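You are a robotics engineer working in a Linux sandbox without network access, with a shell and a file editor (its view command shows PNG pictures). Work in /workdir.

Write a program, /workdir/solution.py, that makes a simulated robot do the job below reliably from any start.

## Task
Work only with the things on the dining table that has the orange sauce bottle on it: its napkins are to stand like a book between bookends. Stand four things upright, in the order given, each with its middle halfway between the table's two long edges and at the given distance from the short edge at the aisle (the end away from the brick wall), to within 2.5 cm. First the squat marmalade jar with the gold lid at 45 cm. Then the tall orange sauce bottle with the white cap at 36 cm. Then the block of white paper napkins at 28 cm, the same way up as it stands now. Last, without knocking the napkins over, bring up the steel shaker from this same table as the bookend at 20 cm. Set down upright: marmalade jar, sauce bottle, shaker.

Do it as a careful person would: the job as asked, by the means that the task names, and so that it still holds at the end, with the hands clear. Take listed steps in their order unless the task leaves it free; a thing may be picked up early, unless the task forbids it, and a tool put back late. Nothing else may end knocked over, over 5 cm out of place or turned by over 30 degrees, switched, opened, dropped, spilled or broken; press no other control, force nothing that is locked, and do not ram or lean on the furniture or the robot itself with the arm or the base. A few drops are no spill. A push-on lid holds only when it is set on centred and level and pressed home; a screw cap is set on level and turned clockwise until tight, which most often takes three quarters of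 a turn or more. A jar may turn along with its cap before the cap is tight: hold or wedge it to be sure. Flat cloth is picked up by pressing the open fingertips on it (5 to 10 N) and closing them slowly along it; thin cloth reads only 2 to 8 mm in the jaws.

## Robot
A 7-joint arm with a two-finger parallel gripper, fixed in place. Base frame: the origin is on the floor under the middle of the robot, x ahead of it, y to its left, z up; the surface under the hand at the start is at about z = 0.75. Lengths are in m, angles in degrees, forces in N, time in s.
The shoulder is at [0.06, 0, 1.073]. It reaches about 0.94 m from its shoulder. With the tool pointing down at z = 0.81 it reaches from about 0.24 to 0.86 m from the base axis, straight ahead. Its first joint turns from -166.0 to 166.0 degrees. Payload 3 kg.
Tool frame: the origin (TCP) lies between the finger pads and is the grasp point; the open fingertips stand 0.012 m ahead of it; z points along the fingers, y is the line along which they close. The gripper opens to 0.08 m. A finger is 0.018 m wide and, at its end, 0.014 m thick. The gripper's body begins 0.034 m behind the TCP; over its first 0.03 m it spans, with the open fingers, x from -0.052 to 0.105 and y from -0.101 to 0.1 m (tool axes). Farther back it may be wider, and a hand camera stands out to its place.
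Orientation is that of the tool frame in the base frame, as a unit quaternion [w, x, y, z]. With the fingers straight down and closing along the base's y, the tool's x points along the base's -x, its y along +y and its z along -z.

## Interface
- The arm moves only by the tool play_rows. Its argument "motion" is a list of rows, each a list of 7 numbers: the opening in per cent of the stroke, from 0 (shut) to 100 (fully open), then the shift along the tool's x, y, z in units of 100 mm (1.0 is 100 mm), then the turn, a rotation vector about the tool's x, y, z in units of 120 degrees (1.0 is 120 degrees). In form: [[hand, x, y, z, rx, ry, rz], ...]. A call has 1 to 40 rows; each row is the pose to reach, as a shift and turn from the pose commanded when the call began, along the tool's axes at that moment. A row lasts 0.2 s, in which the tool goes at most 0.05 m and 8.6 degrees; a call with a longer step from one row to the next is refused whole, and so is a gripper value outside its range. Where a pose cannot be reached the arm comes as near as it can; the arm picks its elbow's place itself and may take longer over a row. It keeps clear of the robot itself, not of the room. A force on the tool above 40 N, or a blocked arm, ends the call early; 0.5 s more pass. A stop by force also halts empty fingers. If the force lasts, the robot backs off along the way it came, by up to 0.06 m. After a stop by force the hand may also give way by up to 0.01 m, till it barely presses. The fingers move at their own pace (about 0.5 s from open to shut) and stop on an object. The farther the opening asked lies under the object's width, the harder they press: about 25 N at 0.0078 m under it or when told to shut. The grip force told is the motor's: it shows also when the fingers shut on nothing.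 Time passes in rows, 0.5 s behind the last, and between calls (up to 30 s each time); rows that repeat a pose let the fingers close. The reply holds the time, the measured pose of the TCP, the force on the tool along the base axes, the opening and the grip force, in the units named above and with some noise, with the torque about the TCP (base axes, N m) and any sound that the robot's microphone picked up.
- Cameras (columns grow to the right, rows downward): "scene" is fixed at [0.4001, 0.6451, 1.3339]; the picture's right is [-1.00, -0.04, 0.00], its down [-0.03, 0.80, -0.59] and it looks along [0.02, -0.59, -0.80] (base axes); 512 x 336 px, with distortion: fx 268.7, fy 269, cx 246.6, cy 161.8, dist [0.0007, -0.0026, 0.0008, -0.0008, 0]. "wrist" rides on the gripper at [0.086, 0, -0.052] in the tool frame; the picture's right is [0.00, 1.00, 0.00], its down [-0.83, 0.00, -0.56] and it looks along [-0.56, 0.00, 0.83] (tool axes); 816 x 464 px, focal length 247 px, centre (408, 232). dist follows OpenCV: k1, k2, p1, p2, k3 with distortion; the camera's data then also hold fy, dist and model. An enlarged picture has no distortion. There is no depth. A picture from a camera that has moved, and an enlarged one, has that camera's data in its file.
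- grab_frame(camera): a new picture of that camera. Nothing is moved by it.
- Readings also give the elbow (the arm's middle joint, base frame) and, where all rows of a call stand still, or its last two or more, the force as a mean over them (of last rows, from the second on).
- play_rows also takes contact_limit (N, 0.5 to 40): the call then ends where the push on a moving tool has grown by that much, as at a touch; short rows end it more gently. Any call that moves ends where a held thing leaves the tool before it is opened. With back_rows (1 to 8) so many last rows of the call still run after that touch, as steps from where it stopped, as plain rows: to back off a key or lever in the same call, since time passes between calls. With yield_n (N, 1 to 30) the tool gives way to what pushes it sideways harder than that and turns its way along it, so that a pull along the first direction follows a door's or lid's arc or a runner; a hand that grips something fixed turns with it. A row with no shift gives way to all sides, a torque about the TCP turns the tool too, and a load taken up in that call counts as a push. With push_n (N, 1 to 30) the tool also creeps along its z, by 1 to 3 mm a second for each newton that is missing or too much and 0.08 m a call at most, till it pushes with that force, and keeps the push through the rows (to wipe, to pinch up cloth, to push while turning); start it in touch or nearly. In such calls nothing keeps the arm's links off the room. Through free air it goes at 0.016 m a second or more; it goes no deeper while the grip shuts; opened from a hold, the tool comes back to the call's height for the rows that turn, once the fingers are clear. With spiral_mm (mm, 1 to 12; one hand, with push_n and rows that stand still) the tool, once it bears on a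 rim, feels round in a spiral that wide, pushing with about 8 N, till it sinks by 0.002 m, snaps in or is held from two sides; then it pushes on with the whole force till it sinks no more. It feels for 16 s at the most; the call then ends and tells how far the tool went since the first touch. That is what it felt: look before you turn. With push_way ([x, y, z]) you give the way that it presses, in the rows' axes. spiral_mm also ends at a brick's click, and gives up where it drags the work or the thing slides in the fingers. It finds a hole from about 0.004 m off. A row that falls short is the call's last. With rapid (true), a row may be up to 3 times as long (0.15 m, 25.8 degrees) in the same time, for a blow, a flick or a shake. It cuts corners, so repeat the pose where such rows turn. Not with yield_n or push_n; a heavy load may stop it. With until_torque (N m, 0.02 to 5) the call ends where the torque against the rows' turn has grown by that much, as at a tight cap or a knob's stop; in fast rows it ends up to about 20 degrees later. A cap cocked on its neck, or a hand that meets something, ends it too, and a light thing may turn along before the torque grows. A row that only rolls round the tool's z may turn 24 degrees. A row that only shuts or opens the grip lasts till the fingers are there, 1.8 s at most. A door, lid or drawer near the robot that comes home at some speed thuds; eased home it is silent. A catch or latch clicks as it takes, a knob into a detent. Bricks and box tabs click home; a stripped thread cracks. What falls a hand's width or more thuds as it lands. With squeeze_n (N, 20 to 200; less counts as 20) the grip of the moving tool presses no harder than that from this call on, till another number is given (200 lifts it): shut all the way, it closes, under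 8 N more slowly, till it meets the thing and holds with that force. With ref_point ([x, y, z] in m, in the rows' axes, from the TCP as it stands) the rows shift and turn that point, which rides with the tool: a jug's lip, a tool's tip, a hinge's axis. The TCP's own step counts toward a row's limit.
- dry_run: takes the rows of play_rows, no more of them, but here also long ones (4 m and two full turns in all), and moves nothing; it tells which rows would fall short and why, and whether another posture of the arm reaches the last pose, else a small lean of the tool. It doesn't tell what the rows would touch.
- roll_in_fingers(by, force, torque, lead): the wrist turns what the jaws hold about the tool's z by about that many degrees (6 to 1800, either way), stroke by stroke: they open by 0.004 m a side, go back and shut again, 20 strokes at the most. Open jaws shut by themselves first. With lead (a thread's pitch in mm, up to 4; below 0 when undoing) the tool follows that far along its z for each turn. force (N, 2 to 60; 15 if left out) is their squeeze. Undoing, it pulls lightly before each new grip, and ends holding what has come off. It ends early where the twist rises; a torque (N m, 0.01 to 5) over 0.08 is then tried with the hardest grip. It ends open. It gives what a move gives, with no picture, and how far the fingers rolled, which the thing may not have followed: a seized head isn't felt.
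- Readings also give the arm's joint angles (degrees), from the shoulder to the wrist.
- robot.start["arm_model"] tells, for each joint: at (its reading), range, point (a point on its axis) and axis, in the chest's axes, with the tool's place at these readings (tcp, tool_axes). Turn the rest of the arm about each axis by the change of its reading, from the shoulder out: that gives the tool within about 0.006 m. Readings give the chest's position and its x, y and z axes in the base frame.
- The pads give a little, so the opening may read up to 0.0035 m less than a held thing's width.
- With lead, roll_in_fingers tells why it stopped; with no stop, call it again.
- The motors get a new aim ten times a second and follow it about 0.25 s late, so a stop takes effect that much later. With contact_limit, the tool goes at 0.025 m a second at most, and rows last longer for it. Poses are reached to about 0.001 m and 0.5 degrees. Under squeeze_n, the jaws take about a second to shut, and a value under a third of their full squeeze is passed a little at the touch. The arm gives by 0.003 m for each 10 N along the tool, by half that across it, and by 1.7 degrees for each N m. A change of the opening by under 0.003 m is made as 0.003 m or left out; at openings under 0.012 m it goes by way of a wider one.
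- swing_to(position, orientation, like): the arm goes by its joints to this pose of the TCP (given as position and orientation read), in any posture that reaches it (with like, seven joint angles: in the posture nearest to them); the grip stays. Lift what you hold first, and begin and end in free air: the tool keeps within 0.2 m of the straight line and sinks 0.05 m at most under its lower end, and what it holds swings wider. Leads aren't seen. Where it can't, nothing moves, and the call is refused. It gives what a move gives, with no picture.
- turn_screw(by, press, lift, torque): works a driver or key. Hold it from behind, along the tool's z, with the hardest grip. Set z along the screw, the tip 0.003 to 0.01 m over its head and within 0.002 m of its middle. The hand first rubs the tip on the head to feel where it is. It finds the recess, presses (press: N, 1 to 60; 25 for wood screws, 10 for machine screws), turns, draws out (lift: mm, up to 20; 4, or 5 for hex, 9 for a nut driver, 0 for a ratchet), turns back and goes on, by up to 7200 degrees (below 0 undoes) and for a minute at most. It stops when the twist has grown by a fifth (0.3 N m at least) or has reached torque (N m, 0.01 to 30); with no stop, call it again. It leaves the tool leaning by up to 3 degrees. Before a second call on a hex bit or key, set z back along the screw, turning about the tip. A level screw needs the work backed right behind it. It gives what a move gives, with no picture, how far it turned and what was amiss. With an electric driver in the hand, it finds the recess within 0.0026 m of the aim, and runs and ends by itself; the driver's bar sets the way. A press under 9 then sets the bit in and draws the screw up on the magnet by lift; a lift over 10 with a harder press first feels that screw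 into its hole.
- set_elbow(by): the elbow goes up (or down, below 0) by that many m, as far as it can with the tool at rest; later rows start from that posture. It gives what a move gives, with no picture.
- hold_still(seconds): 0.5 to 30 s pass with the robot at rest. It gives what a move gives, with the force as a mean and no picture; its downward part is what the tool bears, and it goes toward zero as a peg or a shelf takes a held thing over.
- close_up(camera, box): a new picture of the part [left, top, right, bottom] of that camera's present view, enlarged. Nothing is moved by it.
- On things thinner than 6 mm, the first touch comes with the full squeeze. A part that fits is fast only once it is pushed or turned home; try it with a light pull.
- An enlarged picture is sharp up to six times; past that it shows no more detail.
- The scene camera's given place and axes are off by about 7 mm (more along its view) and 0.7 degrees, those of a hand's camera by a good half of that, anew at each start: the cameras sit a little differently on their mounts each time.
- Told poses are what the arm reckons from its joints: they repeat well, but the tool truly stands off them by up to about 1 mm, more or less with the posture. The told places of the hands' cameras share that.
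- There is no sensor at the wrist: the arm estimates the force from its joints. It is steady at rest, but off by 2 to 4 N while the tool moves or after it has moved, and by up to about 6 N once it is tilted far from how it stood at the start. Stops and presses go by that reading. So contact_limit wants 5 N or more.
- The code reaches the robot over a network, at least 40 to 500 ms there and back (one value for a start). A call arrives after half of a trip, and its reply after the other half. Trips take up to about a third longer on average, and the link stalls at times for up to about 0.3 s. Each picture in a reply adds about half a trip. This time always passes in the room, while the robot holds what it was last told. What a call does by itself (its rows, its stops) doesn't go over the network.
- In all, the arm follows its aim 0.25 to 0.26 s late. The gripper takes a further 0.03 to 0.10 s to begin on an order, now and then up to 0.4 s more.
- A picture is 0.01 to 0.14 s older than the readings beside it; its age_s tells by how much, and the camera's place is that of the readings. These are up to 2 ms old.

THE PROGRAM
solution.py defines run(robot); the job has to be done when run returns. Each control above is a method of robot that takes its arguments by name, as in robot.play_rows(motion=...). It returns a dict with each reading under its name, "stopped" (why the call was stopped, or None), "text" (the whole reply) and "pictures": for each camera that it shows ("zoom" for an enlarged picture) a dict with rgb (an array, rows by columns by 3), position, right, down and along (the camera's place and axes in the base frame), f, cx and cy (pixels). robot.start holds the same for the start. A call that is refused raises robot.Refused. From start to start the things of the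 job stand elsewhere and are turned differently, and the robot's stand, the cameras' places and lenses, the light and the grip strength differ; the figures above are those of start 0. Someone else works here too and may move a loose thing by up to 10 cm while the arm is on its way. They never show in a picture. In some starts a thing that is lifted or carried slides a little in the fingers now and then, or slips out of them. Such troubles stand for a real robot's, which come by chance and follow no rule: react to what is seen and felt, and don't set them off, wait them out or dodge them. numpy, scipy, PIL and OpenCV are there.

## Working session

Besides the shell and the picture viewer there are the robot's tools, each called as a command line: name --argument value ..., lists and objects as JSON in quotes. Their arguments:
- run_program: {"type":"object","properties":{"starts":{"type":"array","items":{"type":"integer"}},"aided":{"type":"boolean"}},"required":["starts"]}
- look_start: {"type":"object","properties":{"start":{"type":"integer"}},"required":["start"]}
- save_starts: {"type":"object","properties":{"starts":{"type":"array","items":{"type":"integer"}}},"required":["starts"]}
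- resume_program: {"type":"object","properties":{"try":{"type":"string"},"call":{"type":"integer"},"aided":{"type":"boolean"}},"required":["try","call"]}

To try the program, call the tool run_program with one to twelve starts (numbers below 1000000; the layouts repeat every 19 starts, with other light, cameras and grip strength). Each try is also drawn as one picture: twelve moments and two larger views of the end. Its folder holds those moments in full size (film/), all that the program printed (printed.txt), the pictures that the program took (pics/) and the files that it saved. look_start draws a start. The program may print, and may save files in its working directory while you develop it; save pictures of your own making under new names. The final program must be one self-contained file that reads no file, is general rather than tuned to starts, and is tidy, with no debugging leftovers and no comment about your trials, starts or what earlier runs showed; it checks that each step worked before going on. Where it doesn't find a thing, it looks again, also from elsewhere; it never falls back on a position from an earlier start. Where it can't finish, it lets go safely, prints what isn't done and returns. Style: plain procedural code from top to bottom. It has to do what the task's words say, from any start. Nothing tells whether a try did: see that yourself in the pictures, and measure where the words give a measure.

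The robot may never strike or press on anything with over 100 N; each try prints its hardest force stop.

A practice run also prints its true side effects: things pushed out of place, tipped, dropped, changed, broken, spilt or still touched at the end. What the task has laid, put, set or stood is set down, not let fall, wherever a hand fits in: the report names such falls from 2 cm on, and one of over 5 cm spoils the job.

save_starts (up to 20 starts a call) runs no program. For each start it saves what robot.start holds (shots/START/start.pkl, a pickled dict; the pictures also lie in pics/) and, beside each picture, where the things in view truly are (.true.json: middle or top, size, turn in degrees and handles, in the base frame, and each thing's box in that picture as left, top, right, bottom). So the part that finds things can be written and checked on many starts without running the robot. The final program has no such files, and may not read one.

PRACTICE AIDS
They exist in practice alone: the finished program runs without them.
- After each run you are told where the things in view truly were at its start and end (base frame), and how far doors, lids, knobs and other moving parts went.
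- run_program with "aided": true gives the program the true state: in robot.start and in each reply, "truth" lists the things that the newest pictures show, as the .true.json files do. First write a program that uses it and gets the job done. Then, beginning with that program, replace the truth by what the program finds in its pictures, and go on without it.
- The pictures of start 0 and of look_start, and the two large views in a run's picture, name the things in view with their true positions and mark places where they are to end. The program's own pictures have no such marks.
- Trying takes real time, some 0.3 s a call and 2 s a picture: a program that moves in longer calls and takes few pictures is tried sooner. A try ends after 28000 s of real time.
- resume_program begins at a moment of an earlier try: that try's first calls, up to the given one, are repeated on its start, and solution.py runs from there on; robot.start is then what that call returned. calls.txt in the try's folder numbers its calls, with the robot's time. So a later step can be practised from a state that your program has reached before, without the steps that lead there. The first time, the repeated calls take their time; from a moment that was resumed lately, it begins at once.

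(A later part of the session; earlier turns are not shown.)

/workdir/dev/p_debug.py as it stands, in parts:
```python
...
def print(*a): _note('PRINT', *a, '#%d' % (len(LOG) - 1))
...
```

```bash
cd /workdir; cat > /tmp/chk.py <<'E'
import numpy as np, cv2, glob
R={214:((1.02,-0.12,0),[(0.847,-0.118),(0.759,-0.119),(0.679,-0.119),(0.6,-0.119)]),
215:((0.7,0.672,45),[(0.58,0.553),(0.516,0.488),(0.462,0.432),(0.403,0.376)]),
216:((0.7,0.601,45),[(0.581,0.481),(0.516,0.416),(0.46,0.36),(0.403,0.304)]),
217:((0.771,0.601,45),[(0.65,0.481),(0.587,0.416),(0.531,0.359),(0.473,0.305)]),
218:((0.771,0.601,45),[(0.648,0.481),(0.588,0.418),(0.528,0.363),(0.475,0.305)]),
219:((0.771,0.601,45),[(0.65,0.481),(0.589,0.417),(0.532,0.36),(0.475,0.304)]),
220:((0.7,0.601,45),[(0.582,0.481),(0.518,0.418),(0.46,0.36),(0.404,0.304)]),
221:((0.665,0.636,45),[(0.546,0.514),(0.48,0.452),(0.425,0.394),(0.368,0.339)]),
222:((0.7,0.672,45),[(0.579,0.55),(0.516,0.488),(0.46,0.432),(0.404,0.376)]),
223:((0.771,0.601,45),[(0.651,0.48),(0.586,0.416),(0.531,0.36),(0.473,0.303)])}
M=np.array([-.177,-.267,-.3465,-.427]); G=np.array([.45,.36,.28,.2]); w=[];v=[]
for s,((x,y,a),P) in R.items():
    a=np.radians(a); d=np.array(P)-(x,y); u=d@(np.cos(a),np.sin(a)); c=d@(-np.sin(a),np.cos(a))
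    print(s,'vs marks',(1000*(u-M)).round(),'vs seen edge',(1000*(u+.608-G)).round(),'across',(1000*c).round())
    w.append(np.hypot(u-M,c).max()); v.append(np.hypot(u+.608-G,c).max())
print('worst mm',1000*max(w),1000*max(v))
ims=[]
for s in R:
    im=cv2.imread(f'runs/021_start{s}/film.png')[600:,640:]; cv2.putText(im,str(s),(10,45),0,0.9,(0,0,255),2); ims.append(cv2.resize(im,(512,320),interpolation=cv2.INTER_AREA))
ims+=[0*ims[0]]*2
cv2.imwrite('/tmp/ends.png',np.vstack([np.hstack(ims[i:i+3]) for i in range(0,12,3)]))
E
python /tmp/chk.py; cmp solution.py runs/021_start214/solution.py && echo same; for s in 214 217 222; do echo "== $s"; awk '{printf "%s:%s:%s ", $1,$2,substr($4,1,1)}' runs/021_start$s/calls.txt; echo; done
```

```text
214 vs marks [4. 6. 6. 7.] vs seen edge [-15. -13. -13. -12.] across [2. 1. 1. 1.]
215 vs marks [8. 7. 9. 8.] vs seen edge [-11. -12. -10. -11.] across [ 1. -0. -1.  1.]
216 vs marks [8. 6. 6. 7.] vs seen edge [-11. -13. -12. -12.] across [-1. -1. -1. -0.]
217 vs marks [7. 6. 6. 7.] vs seen edge [-12. -13. -13. -12.] across [ 1. -1. -1.  1.]
218 vs marks [5. 8. 6. 8.] vs seen edge [-14. -11. -12. -11.] across [2. 0. 4. 0.]
219 vs marks [7. 8. 7. 8.] vs seen edge [-12. -11. -11. -11.] across [ 1. -1. -1. -1.]
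220 vs marks [9. 9. 6. 8.] vs seen edge [-10. -10. -12. -11.] across [-1. -1. -1. -1.]
221 vs marks [7. 6. 6. 7.] vs seen edge [-12. -13. -13. -12.] across [-2.  1. -1.  0.]
222 vs marks [5. 7. 7. 8.] vs seen edge [-14. -12. -11. -11.] across [-1. -0. -0. -0.]
223 vs marks [7. 5. 6. 6.] vs seen edge [-12. -14. -12. -13.] across [-1.  0. -1.  0.]
worst mm 8.934051652527165 15.132745950421624
same
== 214
1:2.2:p 2:4.5:s 3:4.7:g 4:9.9:s 5:10.1:g 6:13.2:s 7:13.3:g 8:18.5:s 9:18.7:g 10:35.6:s 11:35.8:g 12:38.9:p 13:39.1:g 14:41.2:p 15:45.6:p 16:45.8:g 17:48.1:p 18:48.3:g 19:51.5:p 20:51.6:g 21:54.0:p 22:54.1:g 23:56.5:p 24:56.8:g 25:59.1:p 26:59.2:g 27:61.5:p 28:61.7:g 29:63.8:p 30:64.0:g 31:66.1:p 32:70.5:p 33:72.0:p 34:74.7:p 35:76.0:p 36:76.2:g 37:79.8:p 38:82.9:s 39:83.1:g 40:85.7:p 41:85.9:g 42:88.1:p 43:92.6:p 44:92.8:g 45:95.3:p 46:95.5:g 47:98.5:p 48:98.7:g 49:101.1:p 50:101.3:g 51:103.6:p 52:103.8:g 53:106.2:p 54:106.3:g 55:108.9:p 56:110.5:p 57:110.7:g 58:112.5:p 59:115.2:p 60:116.7:p 61:116.9:g 62:119.8:p 63:120.7:s 64:121.0:g 65:123.7:p 66:123.9:g 67:126.8:p 68:131.3:p 69:131.5:g 70:133.8:p 71:133.9:g 72:136.9:p 73:137.1:g 74:139.4:p 75:139.6:g 76:142.1:p 77:142.2:g 78:144.3:p 79:144.5:g 80:146.7:p 81:147.0:g 82:149.2:p 83:149.3:g 84:151.5:p 85:151.7:g 86:153.8:p 87:158.2:p 88:159.8:p 89:162.5:p 90:163.8:p 91:164.0:g 92:166.9:p 93:169.1:s 94:169.3:g 95:172.5:p 96:172.7:g 97:174.9:p 98:179.2:p 99:179.4:g 100:181.9:p 101:182.1:g 102:185.0:p 103:185.2:g 104:187.5:p 105:187.7:g 106:190.0:p 107:190.2:g 108:193.6:p 109:193.8:g 110:195.5:p 111:198.2:p 112:199.8:p 113:200.1:g 114:203.6:p 115:204.5:s 116:204.6:g 117:207.8:p 118:208.0:g 119:210.2:p 120:214.7:p 121:215.0:g 122:217.3:p 123:217.6:g 124:220.4:p 125:220.6:g 126:223.5:p 127:223.8:g 128:225.5:p 129:228.2:p 130:229.7:p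 131:229.9:g 132:233.2:p 133:234.1:s 134:234.3:g 135:237.5:p 136:237.7:g 137:239.9:p 138:244.4:p 139:244.6:g 140:246.9:p 141:247.1:g 142:250.1:p 143:250.3:g 144:252.6:p 145:252.8:g 146:255.2:p 147:255.4:g 148:257.7:p 149:257.9:g 150:260.0:p 151:264.3:p 152:265.8:p 153:268.5:p 154:269.9:p 155:270.1:g 156:275.2:p 157:278.1:s 158:278.3:g 159:281.4:p 160:281.6:g 161:283.7:p 162:288.2:p 163:288.4:g 164:290.4:p 165:290.6:g 166:293.5:p 167:293.7:g 168:296.1:p 169:296.2:g 170:298.5:p 171:298.7:g 172:301.1:p 173:301.3:g 174:303.6:p 175:303.8:g 176:306.0:p 177:306.2:g 178:308.3:p 179:308.5:g 180:310.6:p 181:310.8:g 182:312.9:p 183:313.2:g 184:315.3:p 185:315.5:g 186:317.6:p 187:321.7:p 188:323.2:p 189:325.9:p 190:327.2:p 191:327.4:g 192:330.6:p 193:332.5:s 194:332.7:g 195:335.8:s 196:336.0:g 197:341.2:s 198:341.4:g 
== 217
1:1.6:s 2:1.8:g 3:7.0:s 4:7.1:g 5:10.2:s 6:10.4:g 7:15.5:s 8:15.6:g 9:33.8:s 10:34.0:g 11:37.0:p 12:37.2:g 13:39.3:p 14:43.6:p 15:43.8:g 16:45.8:p 17:46.0:g 18:48.8:p 19:49.0:g 20:51.3:p 21:51.4:g 22:53.5:p 23:53.7:g 24:55.8:p 25:55.9:g 26:58.0:p 27:58.2:g 28:60.5:p 29:60.6:g 30:62.7:p 31:66.9:p 32:68.4:p 33:71.1:p 34:72.3:p 35:72.5:g 36:76.0:p 37:80.0:s 38:80.1:g 39:82.7:p 40:82.9:g 41:85.0:p 42:89.4:p 43:89.6:g 44:92.0:p 45:92.2:g 46:95.0:p 47:95.2:g 48:97.5:p 49:97.6:g 50:99.9:p 51:100.1:g 52:102.3:p 53:102.5:g 54:104.8:p 55:105.0:g 56:107.2:p 57:107.4:g 58:109.5:p 59:109.6:g 60:111.7:p 61:111.9:g 62:114.0:p 63:114.1:g 64:116.2:p 65:116.4:g 66:118.5:p 67:118.7:g 68:120.8:p 69:125.0:p 70:126.5:p 71:129.2:p 72:130.7:p 73:130.9:g 74:135.7:p 75:137.9:s 76:138.1:g 77:141.2:p 78:141.4:g 79:143.4:p 80:147.6:p 81:147.8:g 82:149.9:p 83:150.0:g 84:152.9:p 85:153.1:g 86:155.1:p 87:155.3:g 88:157.2:p 89:161.2:p 90:162.7:p 91:165.4:p 92:166.7:p 93:166.8:g 94:170.2:p 95:172.3:s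 96:172.5:g 97:175.6:p 98:175.8:g 99:177.9:p 100:182.4:p 101:182.6:g 102:184.8:p 103:184.9:g 104:187.8:p 105:188.0:g 106:190.1:p 107:190.2:g 108:192.3:p 109:192.5:g 110:194.6:p 111:194.7:g 112:196.8:p 113:197.1:g 114:199.1:p 115:203.3:p 116:204.8:p 117:207.5:p 118:209.0:p 119:209.1:g 120:214.0:p 121:216.9:s 122:217.1:g 123:220.2:p 124:220.4:g 125:222.4:p 126:226.8:p 127:227.0:g 128:229.0:p 129:229.2:g 130:232.1:p 131:232.3:g 132:234.6:p 133:234.8:g 134:237.1:p 135:237.2:g 136:239.5:p 137:239.7:g 138:242.1:p 139:242.3:g 140:244.6:p 141:244.7:g 142:247.0:p 143:247.2:g 144:249.2:p 145:251.3:p 146:252.8:p 147:255.4:p 148:256.7:p 149:256.9:g 150:261.3:p 151:262.4:s 152:262.5:g 153:265.6:p 154:265.8:g 155:267.9:p 156:272.2:p 157:272.3:g 158:274.6:p 159:274.7:g 160:277.6:p 161:277.8:g 162:279.7:p 163:279.9:g 164:281.5:p 165:284.2:p 166:285.5:p 167:285.6:g 168:290.2:p 169:291.1:s 170:291.3:g 171:294.4:p 172:294.6:g 173:296.7:p 174:300.9:p 175:301.1:g 176:303.1:p 177:303.3:g 178:306.2:p 179:306.4:g 180:308.7:p 181:308.9:g 182:311.0:p 183:311.1:g 184:313.2:p 185:313.4:g 186:315.5:p 187:319.6:p 188:321.1:p 189:323.8:p 190:325.1:p 191:325.2:g 192:328.3:p 193:330.2:s 194:330.3:g 195:333.4:s 196:333.6:g 197:338.7:s 198:338.9:g 
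== 222
1:2.1:p 2:3.7:s 3:3.8:g 4:8.1:s 5:8.2:g 6:11.2:s 7:11.3:g 8:16.3:s 9:16.4:g 10:34.7:s 11:34.8:g 12:37.8:p 13:37.9:g 14:39.8:p 15:44.0:p 16:44.1:g 17:46.0:p 18:46.1:g 19:48.9:p 20:49.0:g 21:51.1:p 22:51.2:g 23:53.4:p 24:53.5:g 25:55.7:p 26:55.8:g 27:58.0:p 28:58.1:g 29:60.3:p 30:60.4:g 31:62.5:p 32:62.6:g 33:64.6:p 34:68.8:p 35:70.2:p 36:72.8:p 37:74.0:p 38:74.1:g 39:77.6:p 40:81.1:s 41:81.2:g 42:83.7:p 43:83.8:g 44:85.8:p 45:90.0:p 46:90.1:g 47:92.3:p 48:92.4:g 49:95.1:p 50:95.2:g 51:97.4:p 52:97.5:g 53:99.6:p 54:99.7:g 55:101.9:p 56:102.0:g 57:104.2:p 58:104.3:g 59:106.2:p 60:106.4:g 61:108.3:p 62:108.4:g 63:110.4:p 64:110.5:g 65:112.5:p 66:112.6:g 67:114.6:p 68:114.7:g 69:116.7:p 70:120.7:p 71:122.0:p 72:124.7:p 73:126.1:p 74:126.2:g 75:129.0:p 76:131.2:s 77:131.2:g 78:134.3:p 79:134.4:g 80:136.5:p 81:140.7:p 82:140.8:g 83:143.1:p 84:143.2:g 85:146.0:p 86:146.1:g 87:148.3:p 88:148.4:g 89:150.5:p 90:150.6:g 91:152.6:p 92:152.6:g 93:154.6:p 94:154.7:g 95:156.7:p 96:160.8:p 97:162.2:p 98:164.8:p 99:166.2:p 100:166.3:g 101:170.9:p 102:173.9:s 103:174.0:g 104:177.0:p 105:177.1:g 106:179.0:p 107:183.2:p 108:183.3:g 109:185.2:p 110:185.3:g 111:188.1:p 112:188.2:g 113:190.3:p 114:190.4:g 115:192.6:p 116:192.7:g 117:195.6:p 118:196.4:p 119:197.8:p 120:200.4:p 121:201.6:p 122:201.7:g 123:206.0:p 124:206.8:s 125:206.9:g 126:209.9:p 127:210.0:g 128:212.0:p 129:216.4:p 130:216.5:g 131:218.5:p 132:218.6:g 133:221.5:p 134:221.6:g 135:223.8:p 136:223.9:g 137:225.8:p 138:225.9:g 139:227.9:p 140:228.0:g 141:230.0:p 142:230.1:g 143:232.1:p 144:232.1:g 145:234.1:p 146:234.2:g 147:236.2:p 148:240.3:p 149:241.7:p 150:244.3:p 151:245.6:p 152:245.7:g 153:248.7:p 154:250.4:s 155:250.5:g 156:253.5:s 157:253.6:g 158:258.6:s 159:258.7:g 
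```

View /tmp/ends.png

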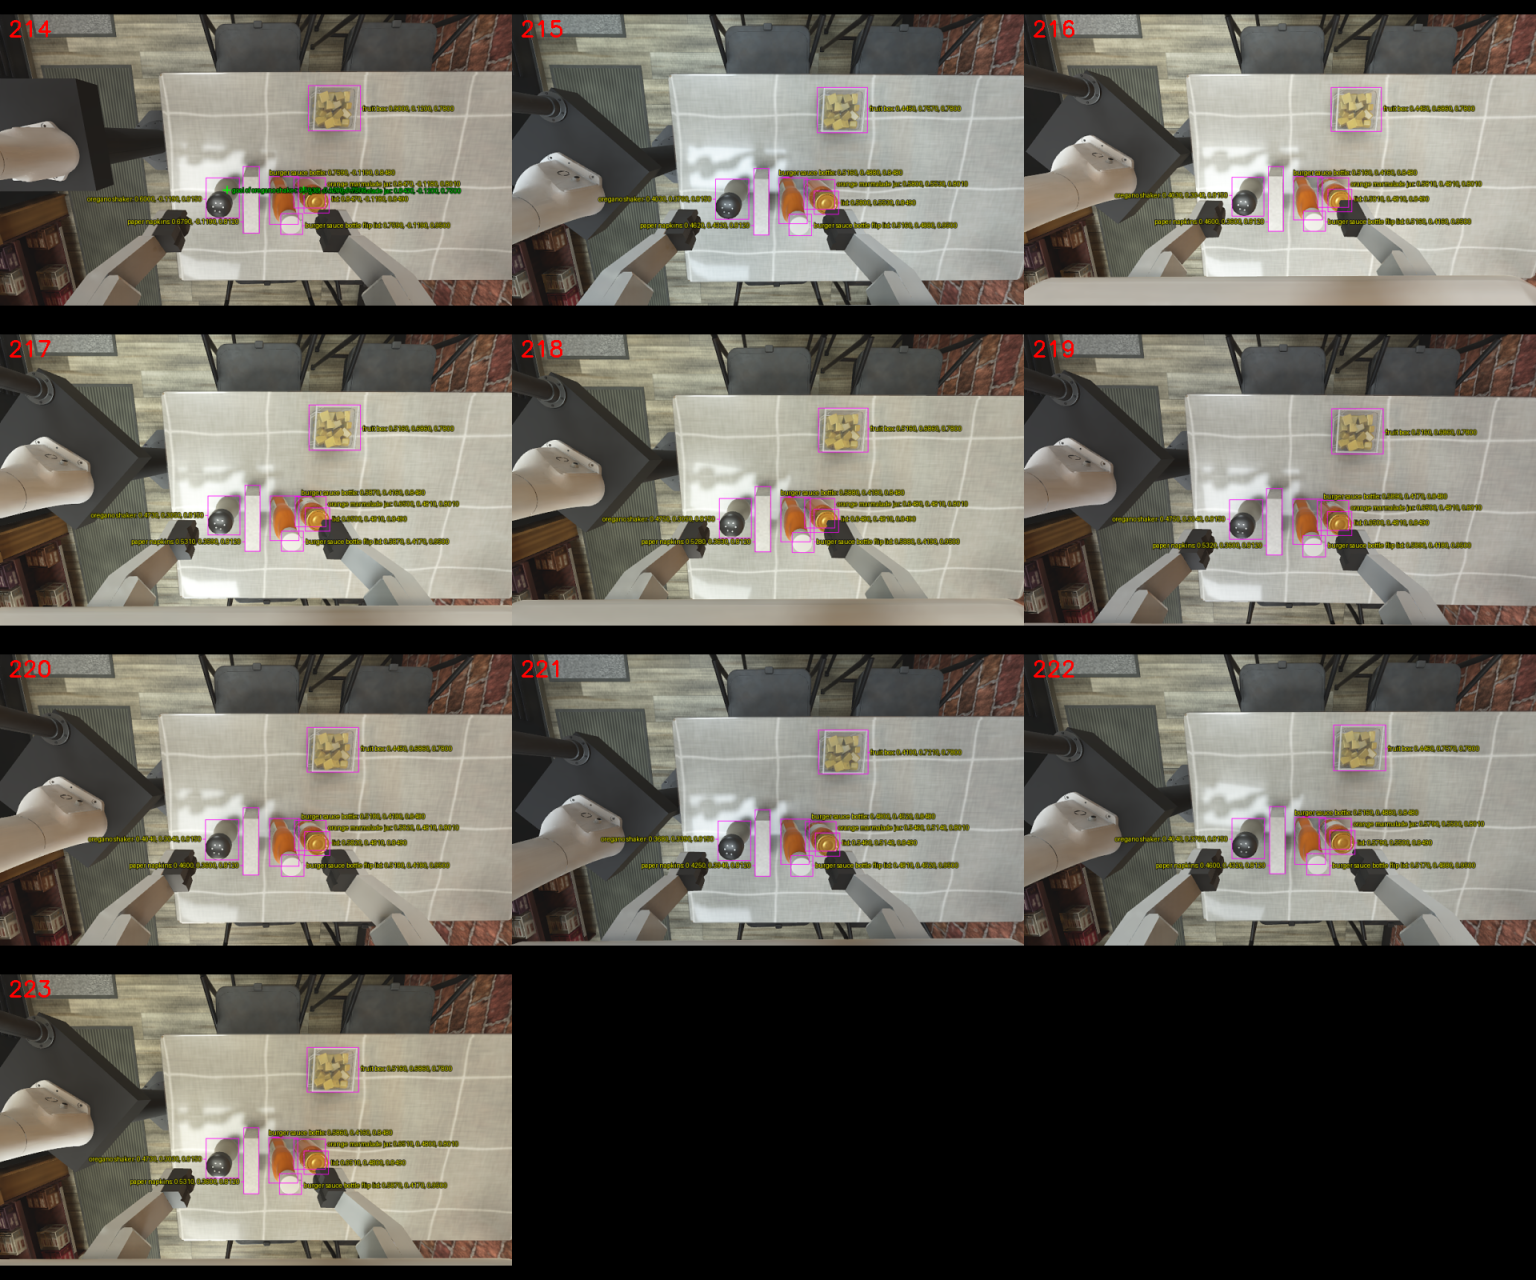

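```bash
cd /workdir; python - <<'E'
import cv2,numpy as np
rows=[(214,[46,52,54,57,61]),(214,[101,105,107,109,113]),(214,[123,125,127,131,134]),(217,[129,139,141,143,149]),(217,[159,161,163,167,170]),(222,[110,112,114,116,122]),(217,[73,83,87,103,119])]
out=[]
for s,ids in rows:
    r=[]
    for i in ids:
        im=cv2.imread(f'runs/021_start{s}/pics/{i:03d}_wrist.png')[90:440,228:588].copy(); cv2.putText(im,f'{s} #{i}',(5,20),0,0.6,(0,0,255),2); r.append(cv2.resize(im,(270,262),interpolation=cv2.INTER_AREA))
    out.append(np.hstack(r))
cv2.imwrite('/tmp/v.png',np.vstack(out))
E
```

```text
[ WARN:0@0.017] global loadsave.cpp:275 findDecoder imread_('runs/021_start214/pics/046_wrist.png'): can't open/read file: check file path/integrity
Traceback (most recent call last):
  File "<stdin>", line 7, in <module>
TypeError: 'NoneType' object is not subscriptable
```

View /tmp/v.png

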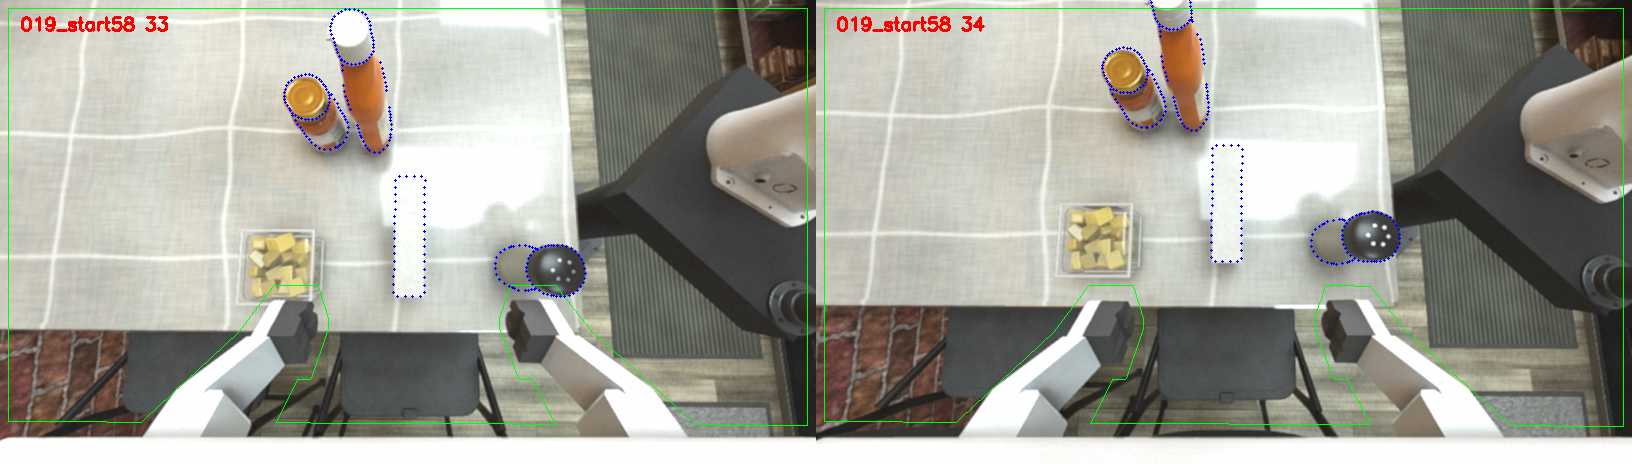

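```bash
cd /workdir; python - <<'E'
import cv2,numpy as np,glob
rows=[(214,[46,52,54,57,61]),(214,[101,105,107,109,113]),(214,[123,125,127,131,134]),(217,[129,139,141,143,149]),(217,[159,161,163,167,170]),(222,[110,112,114,116,122]),(217,[73,83,87,103,119])]
out=[]
for s,ids in rows:
    calls=[int(l.split()[0]) for l in open(f'runs/021_start{s}/calls.txt') if 'grab_frame' in l]
    pics=sorted(glob.glob(f'runs/021_start{s}/pics/*_wrist.png'))[1:]
    assert len(calls)==len(pics),(len(calls),len(pics))
    r=[]
    for i in ids:
        im=cv2.imread(pics[calls.index(i)])[90:440,228:588].copy(); cv2.putText(im,f'{s} #{i}',(5,20),0,0.6,(0,0,255),2); r.append(cv2.resize(im,(270,262),interpolation=cv2.INTER_AREA))
    out.append(np.hstack(r))
cv2.imwrite('/tmp/v.png',np.vstack(out))
E
```

```text
(no output)
```

View /tmp/v.png

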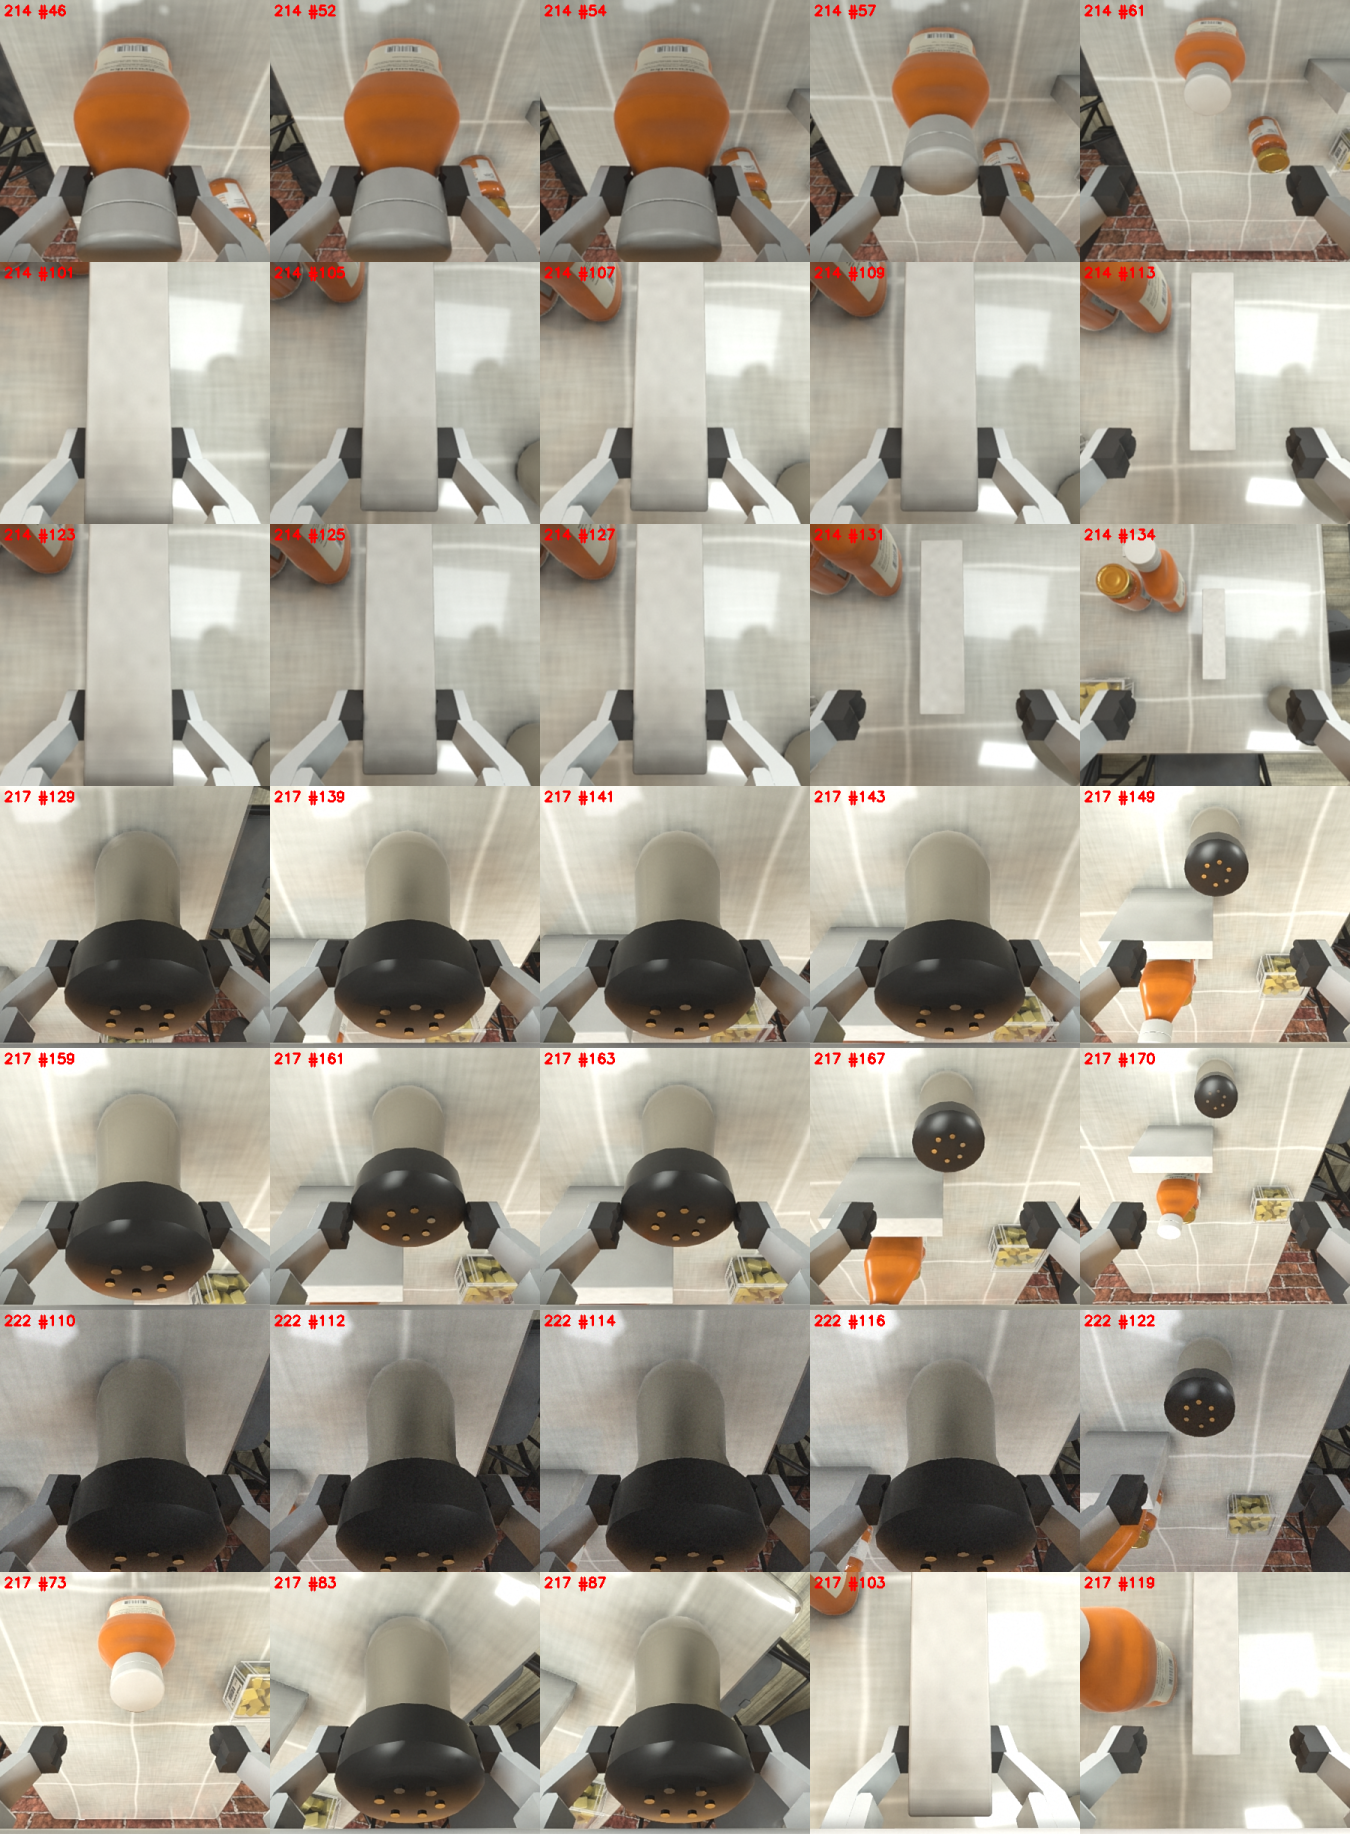

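run_program --starts '[224,225,226,227,228,229,230,231,232,233]' --aided false

```text
start 224: the program ran to its end; ended at 236 s after 140 calls; force stops 0; side effects: none; picture: runs/022_start224/film.png
truly, at the start (base frame, m): orange marmalade jar middle [0.646, 0.446, 0.801], turned -33.0 degrees; second dining table top [0.771, 0.601, 0.75], turned 45.0 degrees; burger sauce bottle middle [0.417, 0.236, 0.848], turned 135.0 degrees; paper napkins middle [0.421, 0.37, 0.812], turned 135.0 degrees; oregano shaker middle [0.248, 0.417, 0.815], turned 45.0 degrees; burger sauce bottle flip lid middle [0.417, 0.236, 0.95], turned to -0.0 degrees (shut 0.0, open 150.0)
truly, at the end (base frame, m): orange marmalade jar middle [0.65, 0.48, 0.801], turned -31.0 degrees; second dining table top [0.771, 0.601, 0.75], turned 45.0 degrees; burger sauce bottle middle [0.588, 0.418, 0.848], turned 132.0 degrees; paper napkins middle [0.53, 0.362, 0.812], turned 135.0 degrees; oregano shaker middle [0.473, 0.304, 0.815], turned 34.0 degrees; burger sauce bottle flip lid middle [0.588, 0.419, 0.95], turned to -0.0 degrees (shut 0.0, open 150.0); lid middle [0.65, 0.48, 0.849], turned -31.0 degrees; fruit box middle [0.516, 0.686, 0.78], turned 45.0 degrees
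truly, parts that move: burger sauce bottle flip lid turns from 0 (shut) to 150 (open) degrees: -0 at the start, -0 to -0 on the way, -0 at the end
Done: jar at 45.0 cm, 0.0 cm off the middle.
Done: bottle at 36.2 cm, 0.0 cm off the middle.
Done: napkins at 28.1 cm, 0.1 cm off the middle.
Done: shaker at 20.0 cm, 0.1 cm off the middle.

start 225: the program ran to its end; ended at 233 s after 146 calls; force stops 0; side effects: none; picture: runs/022_start225/film.png
truly, at the start (base frame, m): orange marmalade jar middle [0.53, 0.38, 0.801], turned -49.0 degrees; second dining table top [0.771, 0.672, 0.75], turned 45.0 degrees; burger sauce bottle middle [0.518, 0.284, 0.848], turned 135.0 degrees; paper napkins middle [0.44, 0.486, 0.812], turned 135.0 degrees; oregano shaker middle [0.247, 0.488, 0.815], turned 45.0 degrees; burger sauce bottle flip lid middle [0.518, 0.284, 0.95], turned to -0.0 degrees (shut 0.0, open 150.0); lid middle [0.53, 0.38, 0.849], turned -49.0 degrees
truly, at the end (base frame, m): orange marmalade jar middle [0.65, 0.552, 0.801], turned -140.0 degrees; second dining table top [0.771, 0.672, 0.75], turned 45.0 degrees; burger sauce bottle middle [0.588, 0.491, 0.848], turned 137.0 degrees; paper napkins middle [0.531, 0.432, 0.812], turned 136.0 degrees; oregano shaker middle [0.474, 0.375, 0.815], turned 45.0 degrees; burger sauce bottle flip lid middle [0.588, 0.491, 0.95], turned to -0.0 degrees (shut 0.0, open 150.0); lid middle [0.65, 0.552, 0.849], turned -140.0 degrees; fruit box middle [0.516, 0.757, 0.78], turned 45.0 degrees
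truly, parts that move: burger sauce bottle flip lid turns from 0 (shut) to 150 (open) degrees: -0 at the start, -0 to -0 on the way, -0 at the end
Done: jar at 45.0 cm, 0.0 cm off the middle.
Done: bottle at 36.3 cm, 0.1 cm off the middle.
Done: napkins at 28.1 cm, 0.1 cm off the middle.
Done: shaker at 20.0 cm, 0.0 cm off the middle.

start 226: the program ran to its end; ended at 314 s after 175 calls; force stops 0; side effects: none; picture: runs/022_start226/film.png
truly, at the start (base frame, m): orange marmalade jar middle [0.751, 0.433, 0.801], turned 122.0 degrees; second dining table top [0.771, 0.672, 0.75], turned 45.0 degrees; burger sauce bottle middle [0.481, 0.273, 0.848], turned 135.0 degrees; paper napkins middle [0.423, 0.457, 0.812], turned 135.0 degrees; oregano shaker middle [0.248, 0.488, 0.815], turned 45.0 degrees; burger sauce bottle flip lid middle [0.481, 0.273, 0.95], turned to -0.0 degrees (shut 0.0, open 150.0)
truly, at the end (base frame, m): orange marmalade jar middle [0.651, 0.552, 0.801], turned 122.0 degrees; second dining table top [0.771, 0.672, 0.75], turned 45.0 degrees; burger sauce bottle middle [0.589, 0.49, 0.848], turned 136.0 degrees; paper napkins middle [0.53, 0.432, 0.812], turned 135.0 degrees; oregano shaker middle [0.475, 0.375, 0.815], turned 45.0 degrees; burger sauce bottle flip lid middle [0.589, 0.49, 0.95], turned to -0.0 degrees (shut 0.0, open 150.0); lid middle [0.651, 0.552, 0.849], turned 122.0 degrees; fruit box middle [0.516, 0.756, 0.78], turned 45.0 degrees
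truly, parts that move: burger sauce bottle flip lid turns from 0 (shut) to 150 (open) degrees: -0 at the start, -0 to -0 on the way, -0 at the end
Carrying the napkins is broken off.
Carrying the shaker is broken off.
Done: jar at 45.1 cm, 0.0 cm off the middle.
Done: bottle at 36.3 cm, 0.0 cm off the middle.
Done: napkins at 28.0 cm, 0.1 cm off the middle.
Done: shaker at 20.2 cm, 0.0 cm off the middle.

start 227: the program ran to its end; ended at 294 s after 152 calls; force stops 0; side effects: none; picture: runs/022_start227/film.png
truly, at the start (base frame, m): orange marmalade jar middle [0.55, 0.204, 0.801], turned -69.0 degrees; second dining table top [0.735, 0.566, 0.75], turned 45.0 degrees; burger sauce bottle middle [0.479, 0.117, 0.848], turned 135.0 degrees; paper napkins middle [0.351, 0.353, 0.812], turned 135.0 degrees; oregano shaker middle [0.212, 0.382, 0.815], turned 45.0 degrees; burger sauce bottle flip lid middle [0.479, 0.117, 0.95], turned to -0.0 degrees (shut 0.0, open 150.0); lid middle [0.55, 0.204, 0.849], turned -69.0 degrees; fruit box middle [0.481, 0.651, 0.78], turned 45.0 degrees
truly, at the end (base frame, m): orange marmalade jar middle [0.615, 0.445, 0.801], turned -81.0 degrees; second dining table top [0.735, 0.566, 0.75], turned 45.0 degrees; burger sauce bottle middle [0.551, 0.382, 0.848], turned 133.0 degrees; paper napkins middle [0.494, 0.326, 0.812], turned 135.0 degrees; oregano shaker middle [0.438, 0.271, 0.815], turned 45.0 degrees; burger sauce bottle flip lid middle [0.551, 0.382, 0.95], turned to -0.0 degrees (shut 0.0, open 150.0); lid middle [0.615, 0.445, 0.849], turned -81.0 degrees; fruit box middle [0.481, 0.651, 0.78], turned 45.0 degrees
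truly, parts that move: burger sauce bottle flip lid turns from 0 (shut) to 150 (open) degrees: -0 at the start, -0 to -0 on the way, -0 at the end
Done: jar at 45.0 cm, 0.0 cm off the middle.
Done: bottle at 36.0 cm, 0.1 cm off the middle.
Done: napkins at 28.0 cm, 0.1 cm off the middle.
Done: shaker at 20.2 cm, 0.1 cm off the middle.

start 228: the program ran to its end; ended at 226 s after 140 calls; force stops 0; side effects: none; picture: runs/022_start228/film.png
truly, at the start (base frame, m): orange marmalade jar middle [0.744, 0.317, 0.801], turned 17.0 degrees; second dining table top [0.806, 0.636, 0.75], turned 45.0 degrees; burger sauce bottle middle [0.506, 0.315, 0.848], turned 135.0 degrees; paper napkins middle [0.472, 0.479, 0.812], turned 135.0 degrees; oregano shaker middle [0.283, 0.453, 0.815], turned 45.0 degrees; burger sauce bottle flip lid middle [0.507, 0.316, 0.95], turned to -0.0 degrees (shut 0.0, open 150.0)
truly, at the end (base frame, m): orange marmalade jar middle [0.685, 0.516, 0.801], turned 18.0 degrees; second dining table top [0.806, 0.636, 0.75], turned 45.0 degrees; burger sauce bottle middle [0.621, 0.453, 0.848], turned 135.0 degrees; paper napkins middle [0.567, 0.396, 0.812], turned 135.0 degrees; oregano shaker middle [0.508, 0.34, 0.815], turned 45.0 degrees; burger sauce bottle flip lid middle [0.621, 0.453, 0.95], turned to -0.0 degrees (shut 0.0, open 150.0); lid middle [0.685, 0.516, 0.849], turned 18.0 degrees; fruit box middle [0.552, 0.721, 0.78], turned 45.0 degrees
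truly, parts that move: burger sauce bottle flip lid turns from 0 (shut) to 150 (open) degrees: -0 at the start, -0 to -0 on the way, -0 at the end
Done: jar at 44.9 cm, 0.2 cm off the middle.
Done: bottle at 35.9 cm, 0.1 cm off the middle.
Done: napkins at 28.1 cm, 0.1 cm off the middle.
Done: shaker at 20.0 cm, 0.2 cm off the middle.

start 229: the program ran to its end; ended at 245 s after 149 calls; force stops 0; side effects: none; picture: runs/022_start229/film.png
truly, at the start (base frame, m): orange marmalade jar middle [0.693, 0.334, 0.801], turned -159.0 degrees; second dining table top [0.736, 0.636, 0.75], turned 45.0 degrees; burger sauce bottle middle [0.625, 0.239, 0.848], turned 135.0 degrees; paper napkins middle [0.368, 0.551, 0.812], turned 135.0 degrees; oregano shaker middle [0.212, 0.453, 0.815], turned 45.0 degrees; burger sauce bottle flip lid middle [0.625, 0.239, 0.95], turned to -0.0 degrees (shut 0.0, open 150.0); lid middle [0.693, 0.334, 0.849], turned -159.0 degrees
truly, at the end (base frame, m): orange marmalade jar middle [0.617, 0.517, 0.801], turned -160.0 degrees; second dining table top [0.736, 0.636, 0.75], turned 45.0 degrees; burger sauce bottle middle [0.552, 0.451, 0.848], turned 133.0 degrees; paper napkins middle [0.497, 0.394, 0.812], turned 135.0 degrees; oregano shaker middle [0.439, 0.34, 0.815], turned 45.0 degrees; burger sauce bottle flip lid middle [0.553, 0.451, 0.95], turned to -0.0 degrees (shut 0.0, open 150.0); lid middle [0.617, 0.517, 0.849], turned -160.0 degrees; fruit box middle [0.481, 0.721, 0.78], turned 45.0 degrees
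truly, parts that move: burger sauce bottle flip lid turns from 0 (shut) to 150 (open) degrees: -0 at the start, -0 to -0 on the way, -0 at the end
Done: jar at 45.3 cm, 0.0 cm off the middle.
Done: bottle at 36.0 cm, 0.1 cm off the middle.
Done: napkins at 28.0 cm, 0.3 cm off the middle.
Done: shaker at 20.1 cm, 0.0 cm off the middle.

start 230: the program ran to its end; ended at 315 s after 179 calls; force stops 0; side effects: none; picture: runs/022_start230/film.png
truly, at the start (base frame, m): orange marmalade jar middle [0.603, 0.394, 0.801], turned 48.0 degrees; second dining table top [0.806, 0.636, 0.75], turned 45.0 degrees; burger sauce bottle middle [0.634, 0.197, 0.848], turned 135.0 degrees; paper napkins middle [0.486, 0.521, 0.812], turned 135.0 degrees; oregano shaker middle [0.283, 0.452, 0.815], turned 45.0 degrees; burger sauce bottle flip lid middle [0.635, 0.197, 0.95], turned to -0.0 degrees (shut 0.0, open 150.0); lid middle [0.603, 0.394, 0.849], turned 48.0 degrees
truly, at the end (base frame, m): orange marmalade jar middle [0.685, 0.516, 0.801], turned 64.0 degrees; second dining table top [0.806, 0.636, 0.75], turned 45.0 degrees; burger sauce bottle middle [0.621, 0.453, 0.848], turned 136.0 degrees; paper napkins middle [0.565, 0.396, 0.812], turned 135.0 degrees; oregano shaker middle [0.508, 0.339, 0.815], turned 39.0 degrees; burger sauce bottle flip lid middle [0.621, 0.453, 0.95], turned to -0.0 degrees (shut 0.0, open 150.0); lid middle [0.685, 0.516, 0.849], turned 64.0 degrees; fruit box middle [0.552, 0.721, 0.78], turned 45.0 degrees
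truly, parts that move: burger sauce bottle flip lid turns from 0 (shut) to 150 (open) degrees: -0 at the start, -0 to -0 on the way, -0 at the end
Carrying the shaker is broken off.
Carrying the shaker is broken off.
Done: jar at 45.0 cm, 0.1 cm off the middle.
Done: bottle at 35.9 cm, 0.1 cm off the middle.
Done: napkins at 28.0 cm, 0.0 cm off the middle.
Done: shaker at 20.0 cm, 0.1 cm off the middle.

start 231: the program ran to its end; ended at 272 s after 172 calls; force stops 0; side effects: none; picture: runs/022_start231/film.png
truly, at the start (base frame, m): orange marmalade jar middle [0.574, 0.441, 0.801], turned 114.0 degrees; second dining table top [0.736, 0.636, 0.75], turned 45.0 degrees; burger sauce bottle middle [0.501, 0.173, 0.848], turned 135.0 degrees; paper napkins middle [0.424, 0.435, 0.812], turned 135.0 degrees; oregano shaker middle [0.212, 0.453, 0.815], turned 45.0 degrees; burger sauce bottle flip lid middle [0.502, 0.173, 0.95], turned to -0.0 degrees (shut 0.0, open 150.0); lid middle [0.574, 0.441, 0.849], turned 114.0 degrees
truly, at the end (base frame, m): orange marmalade jar middle [0.616, 0.517, 0.801], turned 113.0 degrees; second dining table top [0.736, 0.636, 0.75], turned 45.0 degrees; burger sauce bottle middle [0.55, 0.453, 0.848], turned 137.0 degrees; paper napkins middle [0.494, 0.395, 0.812], turned 135.0 degrees; oregano shaker middle [0.438, 0.339, 0.815], turned 45.0 degrees; burger sauce bottle flip lid middle [0.551, 0.453, 0.95], turned to -0.0 degrees (shut 0.0, open 150.0); lid middle [0.616, 0.517, 0.849], turned 113.0 degrees; fruit box middle [0.481, 0.721, 0.78], turned 45.0 degrees
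truly, parts that move: burger sauce bottle flip lid turns from 0 (shut) to 150 (open) degrees: -0 at the start, -0 to -0 on the way, -0 at the end
Carrying the napkins is broken off.
Carrying the shaker is broken off.
Done: jar at 45.2 cm, 0.0 cm off the middle.
Done: bottle at 36.0 cm, 0.1 cm off the middle.
Done: napkins at 27.9 cm, 0.0 cm off the middle.
Done: shaker at 20.0 cm, 0.0 cm off the middle.

start 232: the program ran to its end; ended at 273 s after 170 calls; force stops 0; side effects: none; picture: runs/022_start232/film.png
truly, at the start (base frame, m): orange marmalade jar middle [0.648, 0.393, 0.801], turned -45.0 degrees; second dining table top [0.771, 0.601, 0.75], turned 45.0 degrees; burger sauce bottle middle [0.482, 0.283, 0.848], turned 135.0 degrees; paper napkins middle [0.425, 0.426, 0.812], turned 135.0 degrees; oregano shaker middle [0.248, 0.417, 0.815], turned 45.0 degrees; burger sauce bottle flip lid middle [0.482, 0.284, 0.95], turned to -0.0 degrees (shut 0.0, open 150.0); lid middle [0.648, 0.393, 0.849], turned -45.0 degrees
truly, at the end (base frame, m): orange marmalade jar middle [0.651, 0.481, 0.801], turned -45.0 degrees; second dining table top [0.771, 0.601, 0.75], turned 45.0 degrees; burger sauce bottle middle [0.587, 0.414, 0.848], turned 138.0 degrees; paper napkins middle [0.533, 0.359, 0.812], turned 135.0 degrees; oregano shaker middle [0.475, 0.303, 0.815], turned 45.0 degrees; burger sauce bottle flip lid middle [0.588, 0.414, 0.95], turned to -0.0 degrees (shut 0.0, open 150.0); lid middle [0.651, 0.481, 0.849], turned -45.0 degrees; fruit box middle [0.516, 0.686, 0.78], turned 45.0 degrees
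truly, parts that move: burger sauce bottle flip lid turns from 0 (shut) to 150 (open) degrees: -0 at the start, -0 to -0 on the way, -0 at the end
Carrying the napkins is broken off.
Done: jar at 45.1 cm, 0.1 cm off the middle.
Done: bottle at 35.9 cm, 0.2 cm off the middle.
Done: napkins at 28.2 cm, 0.3 cm off the middle.
Done: shaker at 20.1 cm, 0.1 cm off the middle.

start 233: the program ran to its end; ended at 265 s after 143 calls; force stops 0; side effects: none; picture: runs/022_start233/film.png
truly, at the start (base frame, m): orange marmalade jar middle [0.704, -0.169, 0.801], turned -13.0 degrees; second dining table top [1.02, -0.12, 0.75], turned 0.0 degrees; burger sauce bottle middle [0.561, -0.306, 0.848], turned 90.0 degrees; paper napkins middle [0.699, 0.017, 0.812], turned 90.0 degrees; oregano shaker middle [0.52, 0.12, 0.815], turned 0.0 degrees; burger sauce bottle flip lid middle [0.561, -0.306, 0.95], turned to -0.0 degrees (shut 0.0, open 150.0); lid middle [0.704, -0.169, 0.849], turned -13.0 degrees
truly, at the end (base frame, m): orange marmalade jar middle [0.85, -0.121, 0.801], turned -13.0 degrees; second dining table top [1.02, -0.12, 0.75], turned 0.0 degrees; burger sauce bottle middle [0.761, -0.119, 0.848], turned 89.0 degrees; paper napkins middle [0.68, -0.12, 0.812], turned 90.0 degrees; oregano shaker middle [0.6, -0.119, 0.815], turned 1.0 degrees; burger sauce bottle flip lid middle [0.761, -0.119, 0.95], turned to -0.0 degrees (shut 0.0, open 150.0); lid middle [0.85, -0.121, 0.849], turned -13.0 degrees; fruit box middle [0.9, 0.12, 0.78], turned 0.0 degrees
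truly, parts that move: burger sauce bottle flip lid turns from 0 (shut) to 150 (open) degrees: -0 at the start, -0 to -0 on the way, -0 at the end
Done: jar at 45.1 cm, 0.1 cm off the middle.
Done: bottle at 36.1 cm, 0.0 cm off the middle.
Done: napkins at 28.0 cm, 0.1 cm off the middle.
Done: shaker at 20.1 cm, 0.1 cm off the middle.
```

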